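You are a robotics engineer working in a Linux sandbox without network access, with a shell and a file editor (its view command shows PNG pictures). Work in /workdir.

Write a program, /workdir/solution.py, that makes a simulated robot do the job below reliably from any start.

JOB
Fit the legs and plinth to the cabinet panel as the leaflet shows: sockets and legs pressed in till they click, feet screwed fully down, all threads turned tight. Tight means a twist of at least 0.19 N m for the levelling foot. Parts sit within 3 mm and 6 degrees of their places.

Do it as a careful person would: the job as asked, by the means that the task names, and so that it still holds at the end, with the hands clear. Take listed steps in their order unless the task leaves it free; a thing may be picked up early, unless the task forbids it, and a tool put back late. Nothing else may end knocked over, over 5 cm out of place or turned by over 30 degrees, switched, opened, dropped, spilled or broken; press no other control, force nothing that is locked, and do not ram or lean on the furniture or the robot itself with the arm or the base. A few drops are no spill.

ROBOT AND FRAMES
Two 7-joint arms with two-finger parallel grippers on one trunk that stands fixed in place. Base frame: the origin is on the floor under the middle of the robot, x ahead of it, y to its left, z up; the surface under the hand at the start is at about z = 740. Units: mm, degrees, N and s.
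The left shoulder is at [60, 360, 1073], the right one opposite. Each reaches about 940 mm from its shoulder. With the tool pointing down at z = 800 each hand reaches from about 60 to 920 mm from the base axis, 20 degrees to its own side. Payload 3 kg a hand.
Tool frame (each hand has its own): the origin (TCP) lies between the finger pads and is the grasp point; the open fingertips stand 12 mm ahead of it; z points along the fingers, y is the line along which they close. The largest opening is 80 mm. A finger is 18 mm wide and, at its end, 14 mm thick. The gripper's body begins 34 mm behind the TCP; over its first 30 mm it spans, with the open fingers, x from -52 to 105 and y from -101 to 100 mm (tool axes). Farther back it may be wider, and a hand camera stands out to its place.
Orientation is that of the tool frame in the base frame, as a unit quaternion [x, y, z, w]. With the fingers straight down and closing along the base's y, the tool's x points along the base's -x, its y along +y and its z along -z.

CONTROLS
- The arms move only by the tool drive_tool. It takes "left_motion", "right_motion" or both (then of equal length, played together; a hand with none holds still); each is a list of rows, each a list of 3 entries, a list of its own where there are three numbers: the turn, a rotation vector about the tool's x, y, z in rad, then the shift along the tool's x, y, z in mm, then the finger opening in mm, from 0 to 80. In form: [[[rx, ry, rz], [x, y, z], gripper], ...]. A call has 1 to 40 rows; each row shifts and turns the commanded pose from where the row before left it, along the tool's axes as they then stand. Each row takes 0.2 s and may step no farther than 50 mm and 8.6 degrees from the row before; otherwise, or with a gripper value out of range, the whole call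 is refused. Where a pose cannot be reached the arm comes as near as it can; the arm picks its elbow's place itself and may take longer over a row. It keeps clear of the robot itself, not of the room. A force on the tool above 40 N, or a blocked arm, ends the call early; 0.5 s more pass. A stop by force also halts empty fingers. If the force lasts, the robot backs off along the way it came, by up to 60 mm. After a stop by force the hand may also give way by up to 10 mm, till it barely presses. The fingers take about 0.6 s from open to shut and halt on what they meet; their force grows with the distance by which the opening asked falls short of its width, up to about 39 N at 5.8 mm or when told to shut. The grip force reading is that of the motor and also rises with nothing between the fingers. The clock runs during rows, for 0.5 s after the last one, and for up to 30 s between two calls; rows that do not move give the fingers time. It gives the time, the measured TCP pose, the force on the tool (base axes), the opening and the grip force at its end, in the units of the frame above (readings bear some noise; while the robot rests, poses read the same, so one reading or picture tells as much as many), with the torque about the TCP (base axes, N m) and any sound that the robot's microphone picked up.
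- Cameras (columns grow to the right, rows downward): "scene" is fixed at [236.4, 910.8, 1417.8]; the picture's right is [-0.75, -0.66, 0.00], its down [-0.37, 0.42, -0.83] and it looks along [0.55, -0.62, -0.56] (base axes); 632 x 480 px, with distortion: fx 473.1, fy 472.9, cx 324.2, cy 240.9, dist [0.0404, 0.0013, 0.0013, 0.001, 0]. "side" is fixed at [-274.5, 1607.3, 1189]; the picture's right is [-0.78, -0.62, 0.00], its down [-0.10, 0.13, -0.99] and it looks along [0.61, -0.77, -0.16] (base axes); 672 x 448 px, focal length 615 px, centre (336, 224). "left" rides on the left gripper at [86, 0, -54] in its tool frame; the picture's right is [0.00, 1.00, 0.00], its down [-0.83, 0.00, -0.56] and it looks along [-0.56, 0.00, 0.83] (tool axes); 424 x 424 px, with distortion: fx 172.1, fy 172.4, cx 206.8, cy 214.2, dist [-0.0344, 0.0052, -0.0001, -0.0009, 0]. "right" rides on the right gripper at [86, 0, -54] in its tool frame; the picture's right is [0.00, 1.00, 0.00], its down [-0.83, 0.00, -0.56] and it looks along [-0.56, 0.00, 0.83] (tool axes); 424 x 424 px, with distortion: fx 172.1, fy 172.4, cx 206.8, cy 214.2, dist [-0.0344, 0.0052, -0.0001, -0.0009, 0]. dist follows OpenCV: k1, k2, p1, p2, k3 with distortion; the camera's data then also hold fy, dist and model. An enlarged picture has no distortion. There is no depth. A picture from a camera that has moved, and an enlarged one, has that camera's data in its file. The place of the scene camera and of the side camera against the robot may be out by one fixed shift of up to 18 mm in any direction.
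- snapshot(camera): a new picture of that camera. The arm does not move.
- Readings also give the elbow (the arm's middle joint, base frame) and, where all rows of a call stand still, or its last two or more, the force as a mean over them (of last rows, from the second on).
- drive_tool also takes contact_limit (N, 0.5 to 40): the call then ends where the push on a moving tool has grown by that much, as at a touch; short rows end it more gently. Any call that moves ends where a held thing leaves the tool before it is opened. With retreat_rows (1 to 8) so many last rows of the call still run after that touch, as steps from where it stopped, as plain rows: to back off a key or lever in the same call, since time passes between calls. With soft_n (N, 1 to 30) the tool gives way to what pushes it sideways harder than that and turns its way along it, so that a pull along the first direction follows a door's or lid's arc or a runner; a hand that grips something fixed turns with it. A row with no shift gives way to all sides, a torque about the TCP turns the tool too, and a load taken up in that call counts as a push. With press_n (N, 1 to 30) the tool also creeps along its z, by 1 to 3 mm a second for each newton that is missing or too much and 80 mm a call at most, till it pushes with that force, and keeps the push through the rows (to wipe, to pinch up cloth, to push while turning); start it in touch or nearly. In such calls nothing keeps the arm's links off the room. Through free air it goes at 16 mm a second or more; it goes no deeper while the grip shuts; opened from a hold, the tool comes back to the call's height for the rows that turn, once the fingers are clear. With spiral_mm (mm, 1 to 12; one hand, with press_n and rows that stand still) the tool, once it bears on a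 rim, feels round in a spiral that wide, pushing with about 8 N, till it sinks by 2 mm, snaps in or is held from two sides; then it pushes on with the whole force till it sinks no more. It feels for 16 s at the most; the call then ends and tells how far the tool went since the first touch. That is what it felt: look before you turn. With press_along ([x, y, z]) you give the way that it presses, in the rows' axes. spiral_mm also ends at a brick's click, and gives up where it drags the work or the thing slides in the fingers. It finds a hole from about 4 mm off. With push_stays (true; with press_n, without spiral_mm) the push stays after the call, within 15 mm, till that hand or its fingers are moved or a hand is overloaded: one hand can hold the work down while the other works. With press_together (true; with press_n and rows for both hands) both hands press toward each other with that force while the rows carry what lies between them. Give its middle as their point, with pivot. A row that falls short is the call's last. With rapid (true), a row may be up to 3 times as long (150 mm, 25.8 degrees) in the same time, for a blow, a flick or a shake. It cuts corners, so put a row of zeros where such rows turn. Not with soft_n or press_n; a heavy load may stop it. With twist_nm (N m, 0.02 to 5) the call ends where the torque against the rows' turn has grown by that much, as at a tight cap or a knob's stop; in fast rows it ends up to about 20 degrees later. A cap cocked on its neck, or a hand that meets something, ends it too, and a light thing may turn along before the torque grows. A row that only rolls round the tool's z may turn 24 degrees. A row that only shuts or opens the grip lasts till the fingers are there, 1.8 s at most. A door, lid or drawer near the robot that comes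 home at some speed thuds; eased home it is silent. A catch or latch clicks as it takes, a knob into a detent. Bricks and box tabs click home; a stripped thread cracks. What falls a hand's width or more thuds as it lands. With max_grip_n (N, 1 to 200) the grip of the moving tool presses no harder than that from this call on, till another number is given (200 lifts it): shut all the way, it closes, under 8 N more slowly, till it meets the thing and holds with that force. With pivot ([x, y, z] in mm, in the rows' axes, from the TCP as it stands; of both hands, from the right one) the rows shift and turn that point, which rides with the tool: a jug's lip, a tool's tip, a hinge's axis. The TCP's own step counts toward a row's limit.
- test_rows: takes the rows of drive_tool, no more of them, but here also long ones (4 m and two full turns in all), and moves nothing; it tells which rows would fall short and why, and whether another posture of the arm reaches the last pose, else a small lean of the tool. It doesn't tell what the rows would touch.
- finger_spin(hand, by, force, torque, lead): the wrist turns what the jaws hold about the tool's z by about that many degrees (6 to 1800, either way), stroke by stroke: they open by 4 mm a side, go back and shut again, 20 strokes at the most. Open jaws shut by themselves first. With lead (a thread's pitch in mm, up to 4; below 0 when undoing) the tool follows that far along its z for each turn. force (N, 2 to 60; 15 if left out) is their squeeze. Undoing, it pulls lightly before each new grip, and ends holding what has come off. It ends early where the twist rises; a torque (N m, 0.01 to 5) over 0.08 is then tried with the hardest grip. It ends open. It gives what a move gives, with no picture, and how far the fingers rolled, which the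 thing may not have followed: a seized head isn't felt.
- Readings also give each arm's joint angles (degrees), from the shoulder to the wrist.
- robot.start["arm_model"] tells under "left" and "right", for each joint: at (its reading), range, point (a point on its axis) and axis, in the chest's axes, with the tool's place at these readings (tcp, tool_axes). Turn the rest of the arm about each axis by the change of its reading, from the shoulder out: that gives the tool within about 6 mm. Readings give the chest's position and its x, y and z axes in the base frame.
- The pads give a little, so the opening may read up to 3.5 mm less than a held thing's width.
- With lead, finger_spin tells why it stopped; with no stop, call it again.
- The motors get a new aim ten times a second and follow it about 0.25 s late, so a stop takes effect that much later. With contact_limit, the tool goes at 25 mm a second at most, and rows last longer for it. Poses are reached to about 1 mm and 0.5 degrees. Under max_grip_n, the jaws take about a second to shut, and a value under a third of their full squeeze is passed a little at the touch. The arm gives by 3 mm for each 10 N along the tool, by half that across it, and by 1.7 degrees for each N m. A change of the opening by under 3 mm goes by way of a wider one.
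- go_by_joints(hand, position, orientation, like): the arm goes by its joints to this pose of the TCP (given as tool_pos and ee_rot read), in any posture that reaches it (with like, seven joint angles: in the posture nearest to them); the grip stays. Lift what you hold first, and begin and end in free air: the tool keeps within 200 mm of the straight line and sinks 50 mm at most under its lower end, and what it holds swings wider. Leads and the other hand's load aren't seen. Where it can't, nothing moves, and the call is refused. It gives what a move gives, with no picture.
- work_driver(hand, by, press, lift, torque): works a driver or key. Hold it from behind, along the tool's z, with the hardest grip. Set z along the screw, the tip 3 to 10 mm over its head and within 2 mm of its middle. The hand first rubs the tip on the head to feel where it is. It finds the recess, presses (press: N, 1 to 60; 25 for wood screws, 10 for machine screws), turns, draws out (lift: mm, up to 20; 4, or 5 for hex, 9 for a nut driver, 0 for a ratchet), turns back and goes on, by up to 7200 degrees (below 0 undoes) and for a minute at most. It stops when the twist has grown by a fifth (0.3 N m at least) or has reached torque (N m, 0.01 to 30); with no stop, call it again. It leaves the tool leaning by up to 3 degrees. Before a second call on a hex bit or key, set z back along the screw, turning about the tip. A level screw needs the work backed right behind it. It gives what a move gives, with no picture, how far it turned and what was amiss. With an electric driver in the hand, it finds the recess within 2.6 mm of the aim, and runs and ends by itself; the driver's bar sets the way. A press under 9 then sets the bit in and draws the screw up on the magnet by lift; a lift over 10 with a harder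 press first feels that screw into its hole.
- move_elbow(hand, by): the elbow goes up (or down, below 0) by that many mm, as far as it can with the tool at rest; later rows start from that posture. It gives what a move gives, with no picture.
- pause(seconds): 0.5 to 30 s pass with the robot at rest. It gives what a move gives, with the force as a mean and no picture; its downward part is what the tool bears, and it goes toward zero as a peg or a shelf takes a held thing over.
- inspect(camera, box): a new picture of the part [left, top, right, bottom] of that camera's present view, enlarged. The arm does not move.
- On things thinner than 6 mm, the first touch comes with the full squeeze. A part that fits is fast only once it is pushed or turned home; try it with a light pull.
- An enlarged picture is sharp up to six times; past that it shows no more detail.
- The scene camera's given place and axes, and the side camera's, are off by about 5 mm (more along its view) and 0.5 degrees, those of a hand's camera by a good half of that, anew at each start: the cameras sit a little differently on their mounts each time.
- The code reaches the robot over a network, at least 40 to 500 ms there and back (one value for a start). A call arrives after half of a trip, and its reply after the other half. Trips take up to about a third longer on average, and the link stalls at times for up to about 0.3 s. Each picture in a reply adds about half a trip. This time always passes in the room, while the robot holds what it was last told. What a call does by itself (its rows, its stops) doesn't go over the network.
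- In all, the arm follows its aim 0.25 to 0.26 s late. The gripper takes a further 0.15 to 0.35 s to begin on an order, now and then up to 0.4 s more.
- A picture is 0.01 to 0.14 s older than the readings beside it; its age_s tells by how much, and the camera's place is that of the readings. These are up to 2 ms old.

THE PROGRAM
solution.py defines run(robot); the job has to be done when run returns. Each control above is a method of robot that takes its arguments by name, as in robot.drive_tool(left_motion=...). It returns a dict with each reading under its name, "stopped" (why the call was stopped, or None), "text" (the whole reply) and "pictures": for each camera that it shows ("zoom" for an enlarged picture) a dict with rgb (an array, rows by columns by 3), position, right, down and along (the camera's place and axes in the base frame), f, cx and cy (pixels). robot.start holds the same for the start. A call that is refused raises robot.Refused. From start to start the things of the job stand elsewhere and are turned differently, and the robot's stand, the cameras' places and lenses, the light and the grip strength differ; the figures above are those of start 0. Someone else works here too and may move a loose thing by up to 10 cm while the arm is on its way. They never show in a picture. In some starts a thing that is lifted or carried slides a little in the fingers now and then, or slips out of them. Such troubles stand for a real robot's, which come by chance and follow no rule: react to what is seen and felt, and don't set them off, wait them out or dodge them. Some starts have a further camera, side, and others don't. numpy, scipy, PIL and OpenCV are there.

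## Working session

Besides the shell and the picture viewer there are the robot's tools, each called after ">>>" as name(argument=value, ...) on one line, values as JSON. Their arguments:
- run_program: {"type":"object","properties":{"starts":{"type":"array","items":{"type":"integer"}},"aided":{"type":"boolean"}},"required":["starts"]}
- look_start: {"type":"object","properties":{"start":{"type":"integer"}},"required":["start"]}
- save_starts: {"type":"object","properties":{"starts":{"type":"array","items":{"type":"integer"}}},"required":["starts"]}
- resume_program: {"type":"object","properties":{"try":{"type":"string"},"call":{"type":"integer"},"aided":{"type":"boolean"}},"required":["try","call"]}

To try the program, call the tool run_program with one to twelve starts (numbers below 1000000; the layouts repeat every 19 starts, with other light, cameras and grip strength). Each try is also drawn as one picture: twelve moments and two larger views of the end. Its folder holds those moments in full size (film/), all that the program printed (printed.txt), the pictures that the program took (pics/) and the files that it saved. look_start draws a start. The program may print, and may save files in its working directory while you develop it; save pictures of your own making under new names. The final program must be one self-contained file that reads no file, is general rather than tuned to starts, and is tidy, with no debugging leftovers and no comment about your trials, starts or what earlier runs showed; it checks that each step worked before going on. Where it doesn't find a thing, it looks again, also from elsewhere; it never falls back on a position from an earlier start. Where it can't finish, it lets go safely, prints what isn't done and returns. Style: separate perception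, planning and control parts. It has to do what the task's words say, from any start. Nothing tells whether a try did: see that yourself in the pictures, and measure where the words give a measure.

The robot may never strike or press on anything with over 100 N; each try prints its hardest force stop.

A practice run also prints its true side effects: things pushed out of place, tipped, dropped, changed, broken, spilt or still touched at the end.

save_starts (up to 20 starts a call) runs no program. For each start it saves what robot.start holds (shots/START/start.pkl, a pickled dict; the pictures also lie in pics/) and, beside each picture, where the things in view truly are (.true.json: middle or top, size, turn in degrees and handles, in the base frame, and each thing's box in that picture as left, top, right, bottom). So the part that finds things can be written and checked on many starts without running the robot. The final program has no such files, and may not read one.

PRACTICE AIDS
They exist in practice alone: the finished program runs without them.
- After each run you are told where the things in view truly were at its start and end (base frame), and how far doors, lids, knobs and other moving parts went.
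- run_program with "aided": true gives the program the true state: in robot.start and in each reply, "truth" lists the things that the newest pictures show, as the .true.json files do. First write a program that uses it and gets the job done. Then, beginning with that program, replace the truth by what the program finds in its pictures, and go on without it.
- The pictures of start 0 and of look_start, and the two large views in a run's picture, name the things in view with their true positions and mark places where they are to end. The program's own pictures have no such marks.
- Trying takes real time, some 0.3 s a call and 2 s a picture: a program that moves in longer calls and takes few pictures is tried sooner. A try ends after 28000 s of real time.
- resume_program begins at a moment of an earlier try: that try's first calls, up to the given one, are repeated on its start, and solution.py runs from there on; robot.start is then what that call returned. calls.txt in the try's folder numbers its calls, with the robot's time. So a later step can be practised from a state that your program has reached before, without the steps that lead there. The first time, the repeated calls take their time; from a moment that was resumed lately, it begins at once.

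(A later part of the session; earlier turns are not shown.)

```bash
cd /workdir; sed -n 430,680p dev/src/e_job.py
```

```text
        self.enter(tool, drop, 8.5)
        arm.press(26)
        arm.relax()
        bench.panel = bench.panel.shifted((arm.pose.p - tool.p) * [1, 1, 0])
        bench.mark_fitted(shape, station)
        home = "snap" in arm.heard and abs(arm.pose.p[2] - tool.p[2]) < 2
        self.release(arm, SPECS[shape].opening, SPECS[shape].depth + 24)
        return home

    def press_home(self, shape, station, force, opening=0.0):
        """Push on a fitted part with the fingertips; their height then tells whether it is home."""
        arm = self.left
        top = self.bench.seat(shape, station)
        tool = tool_pose(top.p + UP * FINGERTIP, top.yaw + 90 * round((attitude(arm.aim)[0] - top.yaw) / 90))
        if apart(arm.aim.p, tool.p) > 10 or arm.aim.p[2] > tool.p[2] + 25:
            tool = tool_pose(tool.p, top.yaw + 180)
            self.travel(arm, tool.raised(40))
        arm.move(tool.raised(14))
        arm.grip(opening)
        arm.feel(tool.raised(-3 - force / 1.6), force, step=1.2)
        excess = arm.pose.p[2] - tool.p[2]
        self.rise(arm, 45)
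        if abs(excess) > 1.8:
            raise Failure(f"the {shape.name} stands {excess:.1f} mm too high")

    def fit_socket(self, station):
        if (SOCKET, station) not in self.bench.fitted:
            self.click_in(SOCKET, station, HOLE_PAIR, 11)
        self.press_home(SOCKET, station, 25, opening=12)

    def way_for_panel(self):
        drag = plan_drag(self.left.reach, self.bench, [station for _, station in self.bench.fitted] or range(4))
        if drag is None:
            raise Failure("the panel is out of reach")
        return drag

    def fit_first_socket(self):
        """Fit the socket by which the panel can be pulled to where both hands can work on it."""
        self.fit_socket(self.way_for_panel().station)

    def move_panel(self):
        arm, bench, drag = self.left, self.bench, self.way_for_panel()
        self.empty_hands()
        for thing in drag.blockers:
            self.clear_away(thing, [Thing(PANEL, pose) for pose in drag.path[::4] + drag.path[-1:]])
        self.take_stock()
        drag = self.way_for_panel()
        if drag.blockers:
            raise Failure("a part lies in the panel's way")
        arm.opening = SPECS[SOCKET].opening
        self.travel(arm, (bench.panel * drag.handle).raised(50))
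        self.sight_station(SOCKET, drag.station)
        self.close_on(arm, Grasp(Thing(SOCKET, bench.seat(SOCKET, drag.station)), bench.panel * drag.handle))
        path = panel_path(bench.panel, drag.path[-1], drag.pivot_x)
        twist = np.clip(wrap(path[-1].yaw - bench.panel.yaw) / 4, -PAD_TWIST, PAD_TWIST)
        try:
            arm.move(*[(pose * drag.handle).turned(UP * twist).raised(1) for pose in path], rest=0, contact_limit=25)
        finally:
            pulled = arm.pose.turned(-UP * twist) * drag.handle.inverse()
            bench.panel = Pose.level((*pulled.p[:2], bench.panel.p[2]), pulled.yaw)
        self.release(arm, SPECS[SOCKET].opening, 45)
        self.find_panel_again(20, 8)

    def free_the_parts(self):
        """Move the parts that the legs would shut in."""
        self.empty_hands()
        for _ in range(3):
            if not any(self.relay(thing, self.bench.finished()) for thing in shut_in(self.reaches, self.bench)):
                return

    def fit_leg(self, station):
        if (LEG, station) in self.bench.fitted or not self.click_in(LEG, station, SOCKET, 20):
            self.press_home(LEG, station, 20)
        else:
            self.rise(self.left, 20)

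    def sight_clip(self, station):
        arm, seat = self.left, self.bench.seat(CLIP, station)
        self.travel(arm, viewpoint(arm.reach, seat.p, seat.yaw + 180, 210, 10))
        return self.sight(arm, CLIP, seat, 120)

    def align_clip(self, station):
        """See that a clip's head points at the plinth's place, turning it on its leg if need be; gives its pose."""
        arm = self.right
        for _ in range(6):
            pose = self.sight_clip(station)
            skew = wrap(pose.yaw - self.bench.seat(CLIP, station).yaw)
            if abs(skew) < 4:
                return pose
            self.put_back(arm)
            tool = plan_pinch(arm.reach, self.bench, station, skew)
            if tool is None:
                break
            arm.opening = 80.0
            self.travel(arm, arm.reach.pulled_in(tool.shifted(-tool.R[:, 2] * 45)))
            arm.home_in(tool.shifted(-tool.R[:, 2] * 25), 1.5)
            arm.feel(tool, 5, step=4)
            arm.grip(20)
            self.release(arm, 40, 45)
        raise Failure("a clip cannot be turned toward the plinth's place")

    def fit_clip(self, station):
        arm = self.left
        if (CLIP, station) not in self.bench.fitted:
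            self.fetch(CLIP)
            free_fall = SPECS[LEG].seated - SPECS[CLIP].seated - 31
            tool = self.line_up(CLIP, station, LEG, free_fall + 49).raised(free_fall)
            arm.move(tool.raised(56), step=20)
            self.enter(tool, 19, 4)
            self.release(arm, 50, 60)
            self.bench.mark_fitted(CLIP, station)
        self.sight_clip(station)

    def fit_foot(self, station):
        arm, spec = self.left, SPECS[FOOT]
        if (FOOT, station) in self.bench.fitted:
            tool = tool_pose(self.bench.seat(FOOT, station).p - UP * 2, 0)
            arm.opening = spec.opening
            self.travel(arm, tool.raised(50))
            arm.feel(tool, 6, step=5)
        else:
            self.fetch(FOOT)
            tool = self.line_up(FOOT, station, LEG, 28)
            self.enter(tool.raised(8), 20, 10)
            self.bench.mark_fitted(FOOT, station)
            slide, arm.load = arm.load.pose.p[2] + spec.depth, None
            if slide > 3:
                arm.grip(spec.opening)
                arm.move(arm.aim.raised(-slide), step=5)
        tight = any(arm.screw(1800, FOOT_TORQUE, THREAD_PITCH) for _ in range(3))
        self.release(arm, 80, 30)
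        if not tight:
            raise Failure("the foot did not come tight")
        self.press_home(FOOT, station, 5)

    def plinth_seat(self):
        """The plinth's seat as the rings of the two clips give it."""
        rings = [self.align_clip(station).p for station in PLINTH_STATIONS]
        middle = Pose.level((rings[0] + rings[1]) / 2, bearing(rings[0] - rings[1]))
        return middle * Pose((0, -CLIP_REACH - 6.5, SPECS[PLINTH].seated - SPECS[CLIP].seated))

    def watch_plinth(self, guess):
        """The plinth's pose as the left camera sees it from across the panel."""
        view = self.close_up(self.left, PLINTH, guess)
        view.screens.append((HAND_SHAPE, self.right.pose))
        pose, quality = locate_board(guess, view)
        if quality < 0.3:
            raise Failure("the plinth does not show where it should be")
        if self.right.load:
            self.right.load.pose = self.right.pose.inverse() * pose
        return pose

    def leave_plinth(self, seat):
        self.release(self.right, 30, 50)
        self.bench.add(PLINTH, seat)
        pose = self.watch_plinth(seat)
        if not is_seated(pose, seat):
            self.plinth().pose = pose
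            raise Failure("the plinth did not stay in its place")
        self.bench.loose.remove(self.plinth())
        self.bench.mark_fitted(PLINTH, 0)

    def fit_plinth(self):
        """Bring the plinth down beside the feet, lay it against the clips' heads, and slide it down on them."""
        arm = self.right
        seat = self.plinth_seat()
        along, inward = seat.R[:, 0], seat.R[:, 1]
        if not arm.load:
            self.pick_plinth()
        self.travel(arm, seat.shifted(-inward * 35).raised(30) * arm.load.pose.inverse())
        self.go(self.left, viewpoint(self.left.reach, seat.p - UP * 70, bearing(-inward), 240, 30))
        self.watch_plinth(arm.pose * arm.load.pose)
        for nudge in (0, 1.5, -1.5, 3, -3):
            for gap, gain in ((15, 0.5), (9, 0.5), (5, 0.35)):
                arm.settle(seat.shifted(-inward * gap).raised(30) * arm.load.pose.inverse(), gain)
            self.watch_plinth(arm.pose * arm.load.pose)
            tool = seat.shifted(along * nudge + inward) * arm.load.pose.inverse()
            arm.settle(tool.raised(28), 0)
            arm.feel(tool.raised(-2), 6)
            pose = self.watch_plinth(arm.pose * arm.load.pose)
            if is_seated(pose, seat.shifted(along * nudge)):
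                arm.move(Pose(arm.pose.p - inward * 0.5 + along * ((seat.p - pose.p) @ along), arm.aim.R))
                return self.leave_plinth(seat)
            arm.move(tool.raised(32), step=5)
        arm.move(tool.shifted(-inward * 35).raised(32), step=10)
        raise Failure("the plinth did not slide onto the clips")

    # ---- the whole

    def steps(self):
        yield "finding the parts", self.survey
        yield "the first socket", self.fit_first_socket
        yield "moving the panel", self.move_panel
        yield "freeing the parts", self.free_the_parts
        for name, fit, stations in (("socket", self.fit_socket, range(4)), ("leg", self.fit_leg, LEG_ORDER),
                                    ("clip", self.fit_clip, PLINTH_STATIONS), ("foot", self.fit_foot, LEG_ORDER)):
            for station in stations:
                yield f"{name} {station + 1}", functools.partial(fit, station)
        yield "the plinth", self.fit_plinth

    def withdraw(self, arm):
        """Lift a hand clear, opening it if it is not carrying anything."""
        if arm.aim.p[2] < 1000:
            if not arm.load and arm.opening == 0:
                arm.grip(min(80.0, arm.width + 12))
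            self.rise(arm, min(120, 1000 - arm.aim.p[2]))

    def attempt(self, name, step):
        """Do a step; after a trouble, draw back, look at everything again and repeat it."""
        for count in range(ATTEMPTS):
            try:
                if count:
                    self.withdraw(self.left)
                    self.withdraw(self.right)
                    if step != self.survey:
                        self.find_panel_again(120, 40)
                        if count % 2 == 0:
                            self.empty_hands()
                        self.take_stock()
                step()
                return True
            except Failure as trouble:
                print(f"{name}: {trouble}")
        return False

    def work(self):
        """Do the steps in their order; gives the names of those that are not done."""
        steps = list(self.steps())
        for done, (name, step) in enumerate(steps):
            if not self.attempt(name, step):
                return [name for name, _ in steps[done:]]
        return []

    def finish(self):
        """Put back what is still held and take both hands away."""
        for arm in self.arms:
            for action in (self.withdraw, self.put_back, self.withdraw, self.park):
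                try:
                    action(arm)
                except Failure as trouble:
                    print(f"clearing the {arm.side} hand: {trouble}")


def run(robot):
    job = Job(robot)
    not_done = job.work()
    job.finish()
    print("Not done: " + ", ".join(not_done) if not_done else "All parts are fitted.")
```

```bash
cd /workdir; cat dev/src/b_perc.py
```

```text
# ======================================================================================
# Perception
# ======================================================================================

def fingers(width):
    """What the fingers and the palm hide from the hand's camera, in the tool frame."""
    half = width / 2
    solids = [Box((-60, -110, -90), (36, 110, -32))]
    for side in (-1, 1):
        for reach, thick, back, front in ((11, 17, -14, 14), (15, 34, -36, -8)):
            inner, outer = sorted((side * (half - 1.5), side * (half + thick)))
            solids.append(Box((-reach, inner, back), (reach, outer, front)))
    return Shape("fingers", solids)


class View:
    """One picture of a hand's camera; mount corrects the camera's given place."""

    def __init__(self, picture, tool, width, mount=None):
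        self.rgb = np.asarray(picture["rgb"], np.float32)
        u, _, v = np.linalg.svd(np.array([picture["right"], picture["down"], picture["along"]], float).T)
        self.given = Pose(picture["position"], u @ v)
        self.camera = self.given * (mount or Pose())
        self.focal = np.array([picture["f"], picture.get("fy", picture["f"])], float)
        self.centre = np.array([picture["cx"], picture["cy"]], float)
        self.dist = np.array(picture.get("dist", np.zeros(5)), float)
        self.screens = [(fingers(width), tool)]
        self.light = self.rgb.mean(2)
        self.linear = cv2.GaussianBlur((self.rgb / 255) ** 2.2, (0, 0), 0.8)
        self.warmth = np.log((self.rgb[..., 0] + 10) / (self.rgb[..., 2] + 10))
        self._fields = {}

    def project(self, points, camera=None):
        q = (camera or self.camera).inverse()(points)
        depth = np.maximum(q[..., 2], 1e-3)
        x, y = np.clip(q[..., 0] / depth, -2.5, 2.5), np.clip(q[..., 1] / depth, -2.5, 2.5)
        k1, k2, p1, p2, k3 = self.dist
        r = x * x + y * y
        gain = 1 + r * (k1 + r * (k2 + r * k3))
        return np.stack([x * gain + 2 * p1 * x * y + p2 * (r + 2 * x * x),
                         y * gain + p1 * (r + 2 * y * y) + 2 * p2 * x * y], -1) * self.focal + self.centre

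    def pixel_size(self, point):
        return max(self.camera.inverse()(point)[2], 20.0) / self.focal[0]

    def sees(self, points, margin=3):
        flat = points.reshape(-1, 3)
        pixels = self.project(flat)
        seen = ((pixels > margin) & (pixels < np.array(self.light.shape[::-1]) - 1 - margin)).all(1)
        for shape, pose in self.screens:
            local = pose.inverse()
            seen[seen] = ~shape.hides(local(flat[seen]), local(self.camera.p))
        return seen.reshape(points.shape[:-1])

    def grain(self, blur):
        """Edge strength and direction of every pixel, as a vector of twice the edge's angle."""
        blur = round(max(blur, 0.7), 1)
        if blur not in self._fields:
            xx = yy = xy = 0.0
            for channel in (np.log(self.light + 20), self.warmth * 0.7):
                gy, gx = np.gradient(cv2.GaussianBlur(channel, (0, 0), blur) * blur)
                xx, yy, xy = xx + gx * gx, yy + gy * gy, xy + gx * gy
            size = np.sqrt(xx + yy) + 1e-6
            self._fields[blur] = np.dstack([xx - yy, 2 * xy]) / (size * (size + 0.04))[..., None]
        return self._fields[blur]


def sample(image, pixels):
    pixels = pixels.astype(np.float32)
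    return cv2.remap(image, pixels[..., 0], pixels[..., 1], cv2.INTER_LINEAR)


def project_outline(shape, pose, view, step):
    """The part's visible edge points (its own frame), their pixels and the normals there."""
    points, tangents = shape.outline(pose.inverse()(view.camera.p), step)
    seen = view.sees(pose(points))
    points, tangents = points[seen], tangents[seen]
    pixels = view.project(pose(points))
    along = view.project(pose(points + tangents)) - pixels
    length = np.linalg.norm(along, axis=1)
    keep = length > 0.15 / view.pixel_size(pose.p)
    return points[keep], pixels[keep], along[keep, ::-1] * [-1, 1] / length[keep, None]


def search(shape, pose, views, shifts, yaws, step):
    """The pose, among those shifted and turned so, whose outline lies best on the pictures' edges."""
    best, best_score = pose, -np.inf
    for yaw in yaws:
        turned = pose.turned(UP * yaw)
        total, count = np.zeros(len(shifts)), 1
        for view in views:
            points, _, normals = project_outline(shape, turned, view, max(2.0, 2 * step))
            if len(points):
                pixels = view.project(turned(points)[None] + shifts[:, None])
                grain = sample(view.grain(0.55 * step / view.pixel_size(pose.p)), pixels)
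                total += (grain[..., 0] @ (normals[:, 0] ** 2 - normals[:, 1] ** 2)
                          + grain[..., 1] @ (2 * normals[:, 0] * normals[:, 1]))
                count += len(points)
        if total.max() / count > best_score:
            best, best_score = turned.shifted(shifts[total.argmax()]), total.max() / count
    return best, best_score


def nearest_edges(view, pixels, normals, reach):
    """Offset (pixels, along the normal) and weight of the clearest edge near each pixel."""
    steps = np.arange(-np.ceil(reach) - 2, np.ceil(reach) + 2.01, 0.5)
    line = pixels[:, None] + steps[None, :, None] * normals[:, None]
    profile = sum(sample(view.linear, line + side * normals[:, None, ::-1] * [-1, 1]) for side in (-1, 0, 1)) / 3
    slope = np.linalg.norm(profile[:, 2:] - profile[:, :-2], axis=2)
    slope /= np.linalg.norm(profile, axis=2).mean(1, keepdims=True) + 0.025
    left, middle, right, steps = slope[:, :-2], slope[:, 1:-1], slope[:, 2:], steps[2:-2]
    peak = (middle >= left) & (middle > right) & (abs(steps) <= reach)
    choice = (peak * np.sqrt(middle) * np.exp(-(steps / reach) ** 2)).argmax(1)
    rows = np.arange(len(pixels))
    a, b, c = left[rows, choice], middle[rows, choice], right[rows, choice]
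    offset = steps[choice] + 0.25 * (a - c) / np.minimum(a - 2 * b + c, -1e-9) * peak[rows, choice]
    return offset, peak[rows, choice] * b * b / (b * b + 0.05 ** 2)


def refine(shape, pose, views, freedom, reaches=(1.5, 1.0, 0.6, 0.6)):
    """Pull the outline onto the edges. freedom: expected errors of x, y, z and of the turns about them."""
    freedom = np.array(freedom, float)
    start, change, quality = pose, np.zeros(6), 0.0
    for reach in reaches:
        rows, offsets, weights, scales = [], [], [], []
        for view in views:
            size = view.pixel_size(pose.p)
            points, pixels, normals = project_outline(shape, pose, view, max(1.0, 2 * size))
            if len(points) == 0:
                continue
            offset, weight = nearest_edges(view, pixels, normals, max(reach / size, 1.5))
            moves = [pose.shifted(axis * 0.1) for axis in np.eye(3)] + [pose.turned(axis * 0.1) for axis in np.eye(3)]
            rows.append(np.stack([((view.project(m(points)) - pixels) * normals).sum(1) * 10 for m in moves], 1))
            offsets.append(offset)
            weights.append(weight)
            scales.append(np.full(len(points), max(0.5 * reach / size, 0.8)))
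        if not rows:
            return pose, 0.0
        rows, offsets, weights, scales = np.vstack(rows) * freedom, *map(np.concatenate, (offsets, weights, scales))
        step = np.zeros(6)
        for _ in range(5):
            agreement = weights / (1 + ((offsets - rows @ step) / scales) ** 2) ** 2
            weighted = rows * (agreement / scales ** 2 * 0.3)[:, None]
            step = np.linalg.solve(weighted.T @ rows + np.eye(6), weighted.T @ offsets - change)
        change += step
        pose = start.shifted((change * freedom)[:3]).turned((change * freedom)[3:])
        quality = float(agreement.mean())
    return pose, quality


def steps(reach, step):
    return np.arange(-np.ceil(reach / step), np.ceil(reach / step) + 1) * step


def grid(reach, step):
    return np.stack(np.meshgrid(steps(reach, step), steps(reach, step), [0.0]), -1).reshape(-1, 3)


def locate(shape, guess, views, reach=6.0, spin=0.0):
    """Pose and quality (0 to 1) of a level part within reach mm and spin degrees of the guess."""
    pose, step, freedom = guess, max(1.0, reach / 12), (3, 3, 0, 0, 0, 5 if spin else 0)
    while step > 0.4:
        yaw_step = np.degrees(1.5 * step / shape.radius)
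        pose, _ = search(shape, pose, views, grid(reach, step), steps(spin, yaw_step), max(step, 0.7))
        reach, spin, step = 1.5 * step, min(spin, 1.2 * yaw_step), step / 2
    return refine(shape, pose, views, freedom)


def locate_held(shape, guess, view):
    """Pose and quality of a part in the fingers, which may have slid down or swung."""
    spin = 2 if shape.period else 0
    held, held_score = search(shape, guess, [view], grid(2, 0.5), (0,), 0.7)
    slides = np.vstack([grid(1, 0.5) - UP * drop for drop in np.arange(2, 16, 0.5)])
    slid, slid_score = search(shape, guess, [view], slides, (0,), 0.7)
    if slid_score > 1.1 * held_score:
        fit = refine(shape, slid, [view], (0.5, 0.5, 2, 1.5, 1.5, spin))
    else:
        fit = refine(shape, held, [view], (1.5, 1.5, 0.6, 1, 1, spin))
    if fit[1] < 0.45:
        slides = np.vstack([grid(1, 1) - UP * drop for drop in np.arange(0, 24, 1.5)])
        swung, _ = max((search(shape, guess.turned(tilt), [view], slides, (0,), 1.5) for tilt in grid(14, 2)),
                       key=lambda found: found[1])
        wide = refine(shape, swung, [view], (0.7, 0.7, 2, 2, 2, spin), (2.5, 1.5, 1, 0.6))
        fit = wide if wide[1] > fit[1] + 0.1 else fit
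    return (spun_by_peg(fit[0], view), fit[1]) if shape is LEG else fit


def spun_by_peg(leg, view):
    """The leg's pose, turned about its axis if its square peg clearly shows that."""
    view.screens.append((LEG, leg))
    spins = np.arange(-45, 45)
    scores = [search(LEG_PEG, leg * Pose.level((0, 0, 0), spin), [view], grid(1, 0.5), (0,), 0.7)[1] for spin in spins]
    spin = spins[np.argmax(scores)]
    return leg * Pose.level((0, 0, 0), spin) if abs(spin) > 2 and max(scores) > np.median(scores) + 0.4 else leg


def locate_board(guess, view):
    """Pose and quality of the plinth, which may have slid or swung in its own plane."""
    shifts = grid(16, 1)[:, [0, 2, 1]] @ guess.R.T
    swings = [guess.turned(guess.R[:, 1] * angle) for angle in steps(8, 1)]
    pose, _ = max((search(PLINTH, swung, [view], shifts, (0,), 1.2) for swung in swings), key=lambda fit: fit[1])
    return refine(PLINTH, pose, [view], (3, 0, 3, 0, 3, 0), (4, 2.5, 1.5, 1, 1))


def is_seated(pose, seat):
    return np.linalg.norm(pose.p - seat.p) < 3 and pose.angle_to(seat) < 1.5


class Plan:
    """A level grid over the table, onto which pictures are laid."""

    def __init__(self, low, high, step):
        self.step = step
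        self.xy = np.stack(np.meshgrid(np.arange(low[0], high[0], step), np.arange(low[1], high[1], step),
                                       indexing="ij"), -1)

    def lay(self, view, image, z):
        points = np.dstack([self.xy, np.full(self.xy.shape[:2], z)])
        return sample(image, view.project(points)), view.sees(points)

    def ring(self, image, inner, outer):
        radius = np.hypot(*np.meshgrid(steps(outer, self.step), steps(outer, self.step)))
        kernel = ((radius >= inner) & (radius <= outer)).astype(np.float32)
        return cv2.filter2D(image.astype(np.float32), -1, kernel / kernel.sum())

    def peaks(self, score, floor, spacing, most):
        score, found = score.copy(), []
        while len(found) < most and score.max() > floor:
            xy = self.xy.reshape(-1, 2)[score.argmax()]
            found.append(xy)
            score[np.linalg.norm(self.xy - xy, axis=2) < spacing] = floor
        return found


def find_panel(views, low, high, top):
    """The panel by its pattern of holes; the yellow tape tells its front from its back."""
    plan = Plan(low, high, 1.5)
    total, count = 0.0, 0.5
    for view in views:
        light, seen = plan.lay(view, np.log(view.light + 10), top)
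        around = cv2.morphologyEx(light, cv2.MORPH_OPEN, np.ones((3, 3)))
        rim = np.min([np.roll(around, np.round(heading(a)[:2] * 6.5).astype(int), (0, 1))
                      for a in range(0, 360, 45)], 0)
        total, count = total + np.clip(rim - plan.ring(light, 0, 3), 0, 1) * seen, count + seen
    spots = np.array(plan.peaks(total / count, 0.15, 12, 30)).reshape(-1, 2)
    best, best_score = None, 4.0
    for (a, b), (i, j) in itertools.product(itertools.permutations(spots, 2), ((0, 3), (4, 7), (0, 4), (3, 7))):
        if abs(apart(a, b) - apart(HOLES[i], HOLES[j])) < 7:
            pose = Pose.level((*(a + b) / 2, top), bearing(b - a) - bearing(HOLES[j] - HOLES[i]))
            pose = pose * Pose(-(HOLES[i] + HOLES[j]) / 2)
            gaps = np.linalg.norm(pose(HOLES)[:, None, :2] - spots, axis=2).min(1)
            score = np.exp(-(gaps / 6) ** 2).sum()
            if score > best_score:
                best, best_score = pose, score
    if best is None:
        return None
    flipped = best * Pose.level((0, STATIONS[0, 1] + STATIONS[2, 1], 0), 180)
    return max((best, flipped), key=lambda pose: tape_contrast(pose, views))


def tape_contrast(panel, views):
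    strips = np.array([[(u, v, 0) for u in np.linspace(-140, 140, 29)] for v in (112.0, 92.0)])
    contrasts = [0.0]
    for view in views:
        colour = sample(view.rgb, view.project(panel(strips)))
        yellow = np.log(colour + 10) @ [-1, 2, -1]
        contrasts += list((yellow[0] - yellow[1])[view.sees(panel(strips)).all(0)])
    return float(np.median(contrasts))


def sight_holes(panel, views, reach):
    """(view, hole, pixel) for every hole that shows clearly."""
    sightings = []
    for view, station in itertools.product(views, STATIONS):
        if not view.sees(panel(station + rectangle(PEG_SPACING + 7, 7, 0))).all():
            continue
        pair, _ = locate(HOLE_PAIR, panel * Pose(station), [view], reach)
        for offset in np.array([[-PEG_SPACING, 0, 0], [PEG_SPACING, 0, 0]]):
            hole, quality = refine(HOLE, pair * Pose(offset), [view], (3, 3, 0, 0, 0, 0))
            if quality > 0.4:
                sightings.append((view, station + offset, view.project(hole.p)))
    return sightings


def calibrate(panel, sightings, panel_doubt):
    """How the camera really sits on the hand, the panel's pose, and the error left (mm)."""
    def unpack(x):
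        return Pose(x[:3], turn(x[3:6])), panel.shifted(x[6:9]).turned(UP * x[9])

    def misses(x):
        mount, pose = unpack(x)
        return np.array([(view.project(pose(hole), view.given * mount) - pixel) * view.pixel_size(pose(hole))
                         for view, hole, pixel in sightings])

    spread = np.r_[4, 4, 4, 0.5, 0.5, 0.5, panel_doubt, panel_doubt, 0.1, panel_doubt / 2]
    x = optimize.least_squares(lambda x: np.r_[misses(x).ravel() / 0.2, x / spread], np.zeros(10), loss="soft_l1").x
    return (*unpack(x), float(np.median(np.linalg.norm(misses(x), axis=1))))


SIGNATURES = {
    SOCKET: (-25, (0, 24), [(39, 46)]),
    LEG: (0, (0, 8), [(15, 22)]),
    CLIP: (0, (16.5, 21), [(0, 12), (25, 30)]),
    FOOT: (0, (0, 22), [(30, 36)]),
}


def grey_spots(shape, top, views, low, high):
    """Places where the pictures agree on a grey patch of the part's size against the warm wood."""
    level, patch, surrounds = SIGNATURES[shape]
    plan = Plan(np.subtract(low, 50), np.add(high, 50), 2.0)
    total, count = 0.0, 0.5
    for view in views:
        warmth, seen = plan.lay(view, view.warmth, top + level)
        contrast = np.min([plan.ring(warmth, *ring) for ring in surrounds], 0) - plan.ring(warmth, *patch)
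        seen = plan.ring(seen, *surrounds[-1]) > 0.97
        total, count = total + np.tanh(contrast / 0.25) * seen, count + seen
    inside = ((plan.xy >= low) & (plan.xy <= high)).all(2)
    return plan.peaks(total / count * inside, 0.1, 25, 12)


def next_in_row(spots):
    """The places that carry on a row of spots; a part there may stand against a background that is not wood."""
    places = [2 * b - a for a, b in itertools.permutations(spots[:6], 2) if 60 < apart(a, b) < 100]
    return [place for place in places if all(apart(place, spot) > 8 for spot in spots)]


def find_parts(tops, views, low, high):
    """(shape, pose) of the parts between low and high, the clearest first; tops gives each shape's height."""
    candidates = []
    for shape, top in tops.items():
        spots = grey_spots(shape, top, views, low, high)
        for xy in spots + (next_in_row(spots) if shape in (SOCKET, LEG) else []):
            pose = Pose((*xy, top))
            near = sorted((view for view in views if view.sees(pose(circle(25, 0, 8))).all()),
                          key=lambda view: apart(view.camera.p, xy))[:3]
            if shape.period:
                pose, _ = search(shape, pose, near, grid(4, 2), np.arange(0, shape.period, 8.0), 2.0)
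            scores = []
            for view in near:
                single, _ = search(shape, pose, [view], grid(7, 1), (0,), 1.0)
                scores.append(search(shape, single, [view], grid(1, 0.5), (-4, 0, 4) if shape.period else (0,), 1.0))
            if scores:
                fit = Pose(np.mean([found.p for found, _ in scores], 0), pose.R)
                candidates.append((shape, fit, sum(score for _, score in scores) / (len(scores) + 0.3)))
    parts = []
    for shape, pose, quality in sorted(candidates, key=lambda candidate: -candidate[2]):
        if quality > 0.26 and all(apart(pose.p, other.p) > 35 for _, other in parts):
            parts.append((shape, pose))
    return parts


def find_plinth(views, low, high, top):
    """The upright plinth by its green face; its y axis points to the side that bears the brackets."""
    face = [(x, 6, z) for x in (-140, -60, 0, 60, 140) for z in (-8, -50, -132)]
    around = ([(x, 6, z) for x in (-162, 162) for z in (-10, -70, -130)]
              + [(x, y, z) for x in (-130, 0, 130) for y, z in ((-4, 0), (19, -146))])
    signs = np.r_[np.ones(len(face)), -np.ones(len(around))]
    plan = Plan(low, high, 8.0)
    places = np.dstack([plan.xy, np.full(plan.xy.shape[:2], top)]).reshape(-1, 1, 3)
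    greens = [cv2.GaussianBlur(np.clip(np.log((v.rgb[..., 1] + 10) / (v.rgb[..., 0] + 10)) / 0.08 + 0.3, 0, 1), (0, 0), 2)
              for v in views]
    best, best_score = None, 0.4 * len(face)
    for yaw in range(-180, 180, 6):
        pose = Pose.level((0, 0, 0), yaw)
        score = np.zeros(len(places))
        for view, green in zip(views, greens):
            facing = (view.camera.p - places[:, 0]) @ pose.R[:, 1] > 30
            if facing.any():
                score[facing] += sample(green, view.project(places[facing] + pose(face + around))) @ signs
        if score.max() > best_score:
            best, best_score = pose.shifted(places[score.argmax(), 0]), score.max()
    if best is None:
        return None
    pose, _ = locate(PLINTH, best, views, 12, 8)
    spots = np.array([[(x, 9, z) for x in (-112, -98, 98, 112)] for z in (-98, -65)], float)
    shades = [sample(view.light, view.project(pose(spots))) for view in views
              if pose.inverse()(view.camera.p)[1] > 80]
    darker = [bracket / board for shade in shades for bracket, board in shade.T if bracket * board > 0]
    return pose.turned(UP * 180) if darker and np.median(darker) > 0.85 else pose


def silhouettes(view, placed):
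    """The pixels that these (shape, pose) cover, with a small margin."""
    mask = np.zeros(view.light.shape, np.uint8)
    for shape, pose in placed:
        for solid in shape.whole.solids:
            hull = cv2.convexHull(view.project(pose(solid.surface(12))).astype(np.int32))
            cv2.fillConvexPoly(mask, hull, 1)
            cv2.polylines(mask, [hull], True, 1, int(np.clip(5 / view.pixel_size(pose.p), 3, 20)))
    return mask > 0


def part_colour(view, shape):
    """For every pixel, from 0 to 1: is it as grey (and, but for a clip, as dark) as the part?"""
    greyness = np.percentile(view.warmth, 85) - 0.2 - cv2.GaussianBlur(view.warmth, (0, 0), 1)
    if shape is CLIP:
        glaring_wood = (view.rgb[..., 0] >= 250) & (view.rgb[..., 2] < 225)
        return special.expit(greyness / 0.03) * ~glaring_wood
    shade = np.log(view.light / np.percentile(view.light, 70) + 0.02)
    darkness = special.expit(-(shade + 0.2) / 0.05)
    return special.expit((greyness - 0.1 * np.maximum(shade + 0.5, -1)) / 0.03) * darkness


def is_there(shape, pose, views):
    """Whether the part shows at this pose; None if no view has that place in sight."""
    scores = [search(shape, pose, [view], grid(3, 1), (0,), 1.0)[1] for view in views
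              if view.sees(pose(shape.points)).mean() > 0.7]
    return max(scores) > 0.35 if scores else None


def strays(shape, views, low, high, panel):
    """Places where the pictures show a small patch of the part's colour that no known thing accounts for."""
    plan, table = Plan(np.subtract(low, 60), np.add(high, 60), 3.0), panel.p[2] - PANEL_THICKNESS
    alike = [(PANEL, panel)] if shape is CLIP else []
    colours = [(part_colour(view, shape), silhouettes(view, view.screens + alike)) for view in views]
    scores = []
    for z in (table + 14, table + 32):
        total, count = 0.0, 0.0
        for view, (colour, known) in zip(views, colours):
            free, seen = plan.lay(view, (~known).astype(np.float32), z)
            total = total + plan.lay(view, colour.astype(np.float32), z)[0] * free * seen
            count = count + free * seen
        patch, surround = (plan.ring(total, *ring) / (plan.ring(count, *ring) + 0.7) for ring in ((0, 20), (50, 65)))
        scores.append(patch - 2 * surround)
    inside = ((plan.xy >= low) & (plan.xy <= high)).all(2)
    places = [np.array([*xy, table + 20]) for xy in plan.peaks(np.max(scores, 0) * inside, 0.2, 60, 3)]
    if shape is CLIP:
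        ring, score = search(CLIP_RING, panel.raised(SPECS[CLIP].length), views, grid(160, 2.5), (0,), 2.0)
        places.insert(0 if score > 0.3 else len(places), ring.p)
    return places


class Tumbled:
    """Finds the pose of a part that lies anyhow: first within its coloured patch in each view, then by edges."""

    def __init__(self, shape, views, floor):
        self.shape, self.views, self.floor = shape.whole, views, floor
        self.rests = [rest[0] for rest in SPECS[shape].rests]
        self.random = np.random.default_rng(0)
        self.middle = -UP * SPECS[shape].length / 2
        skin = self.shape.surface(7)
        skin = skin[self.shape.distance(skin) > -0.1]
        self.skin = skin[self.random.permutation(len(skin))[:160]] - self.middle
        self.maps = []
        for view in views:
            known = silhouettes(view, view.screens)
            coloured = (part_colour(view, shape) > 0.5) & ~known
            gap = cv2.distanceTransform((~coloured).astype(np.uint8), cv2.DIST_L2, 3) * view.pixel_size(view.camera.p - UP * 280)
            self.maps.append(np.sqrt(1 + np.minimum(gap, np.where(known, 2, 40))).astype(np.float32) - 1)

    def misfit(self, places, turns):
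        points = places[:, None] + self.skin @ turns.transpose(0, 2, 1)
        outside = sum(cv2.remap(gaps, *np.moveaxis(view.project(points).astype(np.float32), 2, 0), cv2.INTER_LINEAR,
                                borderMode=cv2.BORDER_CONSTANT, borderValue=1.5).mean(1)
                      for view, gaps in zip(self.views, self.maps))
        return outside / len(self.views) + 0.05 * np.maximum(self.floor(points) - points[..., 2] - 1, 0).max(1)

    def attitudes(self, tilt):
        if tilt is None:
            return Rotation.random(6000, self.random).as_matrix()
        yaws, spins = self.random.uniform(0, 360, (2, 1500))
        if self.shape.period == 90:
            spins -= spins % 90
        return Rotation.from_euler("ZXZ", np.stack([yaws, np.full_like(yaws, tilt), spins], 1), degrees=True).as_matrix()

    def coarse(self, near, tilt=None):
        """The poses, of this tilt or of any, that lie best within the coloured patches."""
        turns = self.attitudes(tilt)
        places = near + self.random.normal(0, 18, (len(turns), 3)) * [1, 1, 0]
        points = places[:, None] + self.skin @ turns.transpose(0, 2, 1)
        places[:, 2] += (self.floor(points) - points[..., 2]).max(1)
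        best = np.argsort(self.misfit(places, turns))[:len(turns) // 100]
        places, turns, tries = places[best], turns[best], 24
        freedom = [0.7, 0.7, 0.7, 2, 2, 2] if tilt is None else [0.7, 0.7, 0.3, 0, 0, 2]
        for spread in np.geomspace(8, 0.5, 16):
            change = self.random.normal(0, spread, (len(best), tries, 6)) * freedom * (np.arange(tries) > 0)[:, None]
            moved = (places[:, None] + change[..., :3]).reshape(-1, 3)
            turned = turn(change[..., 3:].reshape(-1, 3)) @ np.repeat(turns, tries, 0)
            chosen = self.misfit(moved, turned).reshape(-1, tries).argmin(1) + np.arange(len(best)) * tries
            places, turns = moved[chosen], turned[chosen]
        poses = []
        for index in np.argsort(self.misfit(places, turns)):
            pose = Pose(places[index], turns[index]) * Pose(-self.middle)
            if all(self.differ(pose, other) for other in poses):
                poses.append(pose)
        return poses[:8 if tilt is None else 3]

    def differ(self, a, b):
        spin = abs(wrap((a.inverse() * b).yaw, self.shape.period)) if self.shape.period else 0
        return spin > 15 or np.linalg.norm(a.p - b.p) > 6 or a.R[:, 2] @ b.R[:, 2] < np.cos(np.radians(10))

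    def rated(self, pose):
        edges = search(self.shape, pose, self.views, np.zeros((1, 3)), (0,), 1.0)[1]
        return edges - 0.5 * self.misfit(pose(self.middle)[None], pose.R[None])[0]

    def fitted(self, pose, reaches):
        return refine(self.shape, pose, self.views, (4, 4, 4, 6, 6, 6), reaches)[0]

    def lying_flat(self, near):
        """The best pose by edges alone, for a clip, whose colour is much like the panel's."""
        guess = Pose((*near[:2], self.floor(near) + SPECS[CLIP].length))
        ring, _ = search(CLIP_RING, guess, self.views, grid(30, 1.5), (0,), 1.5)
        return search(CLIP, ring, self.views, grid(1, 1), range(0, 360, 3), 1.0)[0]

    def find(self, near):
        """The part's pose and how well it fits (0 to 1); the ways in which it can rest are tried first."""
        found = []
        for tilts in (self.rests, [None], [None]):
            starts = [pose for tilt in tilts for pose in self.coarse(near, tilt)]
            starts += [self.lying_flat(near)] if self.shape is CLIP else []
            pose = max((self.fitted(pose, (4, 3, 2, 1.5, 1)) for pose in starts), key=self.rated)
            spins = {SOCKET.whole: (0, 90), LEG.whole: range(0, 90, 3)}.get(self.shape, (0,))
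            pose = max((pose * Pose.level((0, 0, 0), spin) for spin in spins), key=self.rated)
            found.append(self.fitted(pose, (1, 0.6)))
            if self.rated(found[-1]) > 0.42:
                break
        pose = max(found, key=self.rated)
        return pose, self.rated(pose)
```

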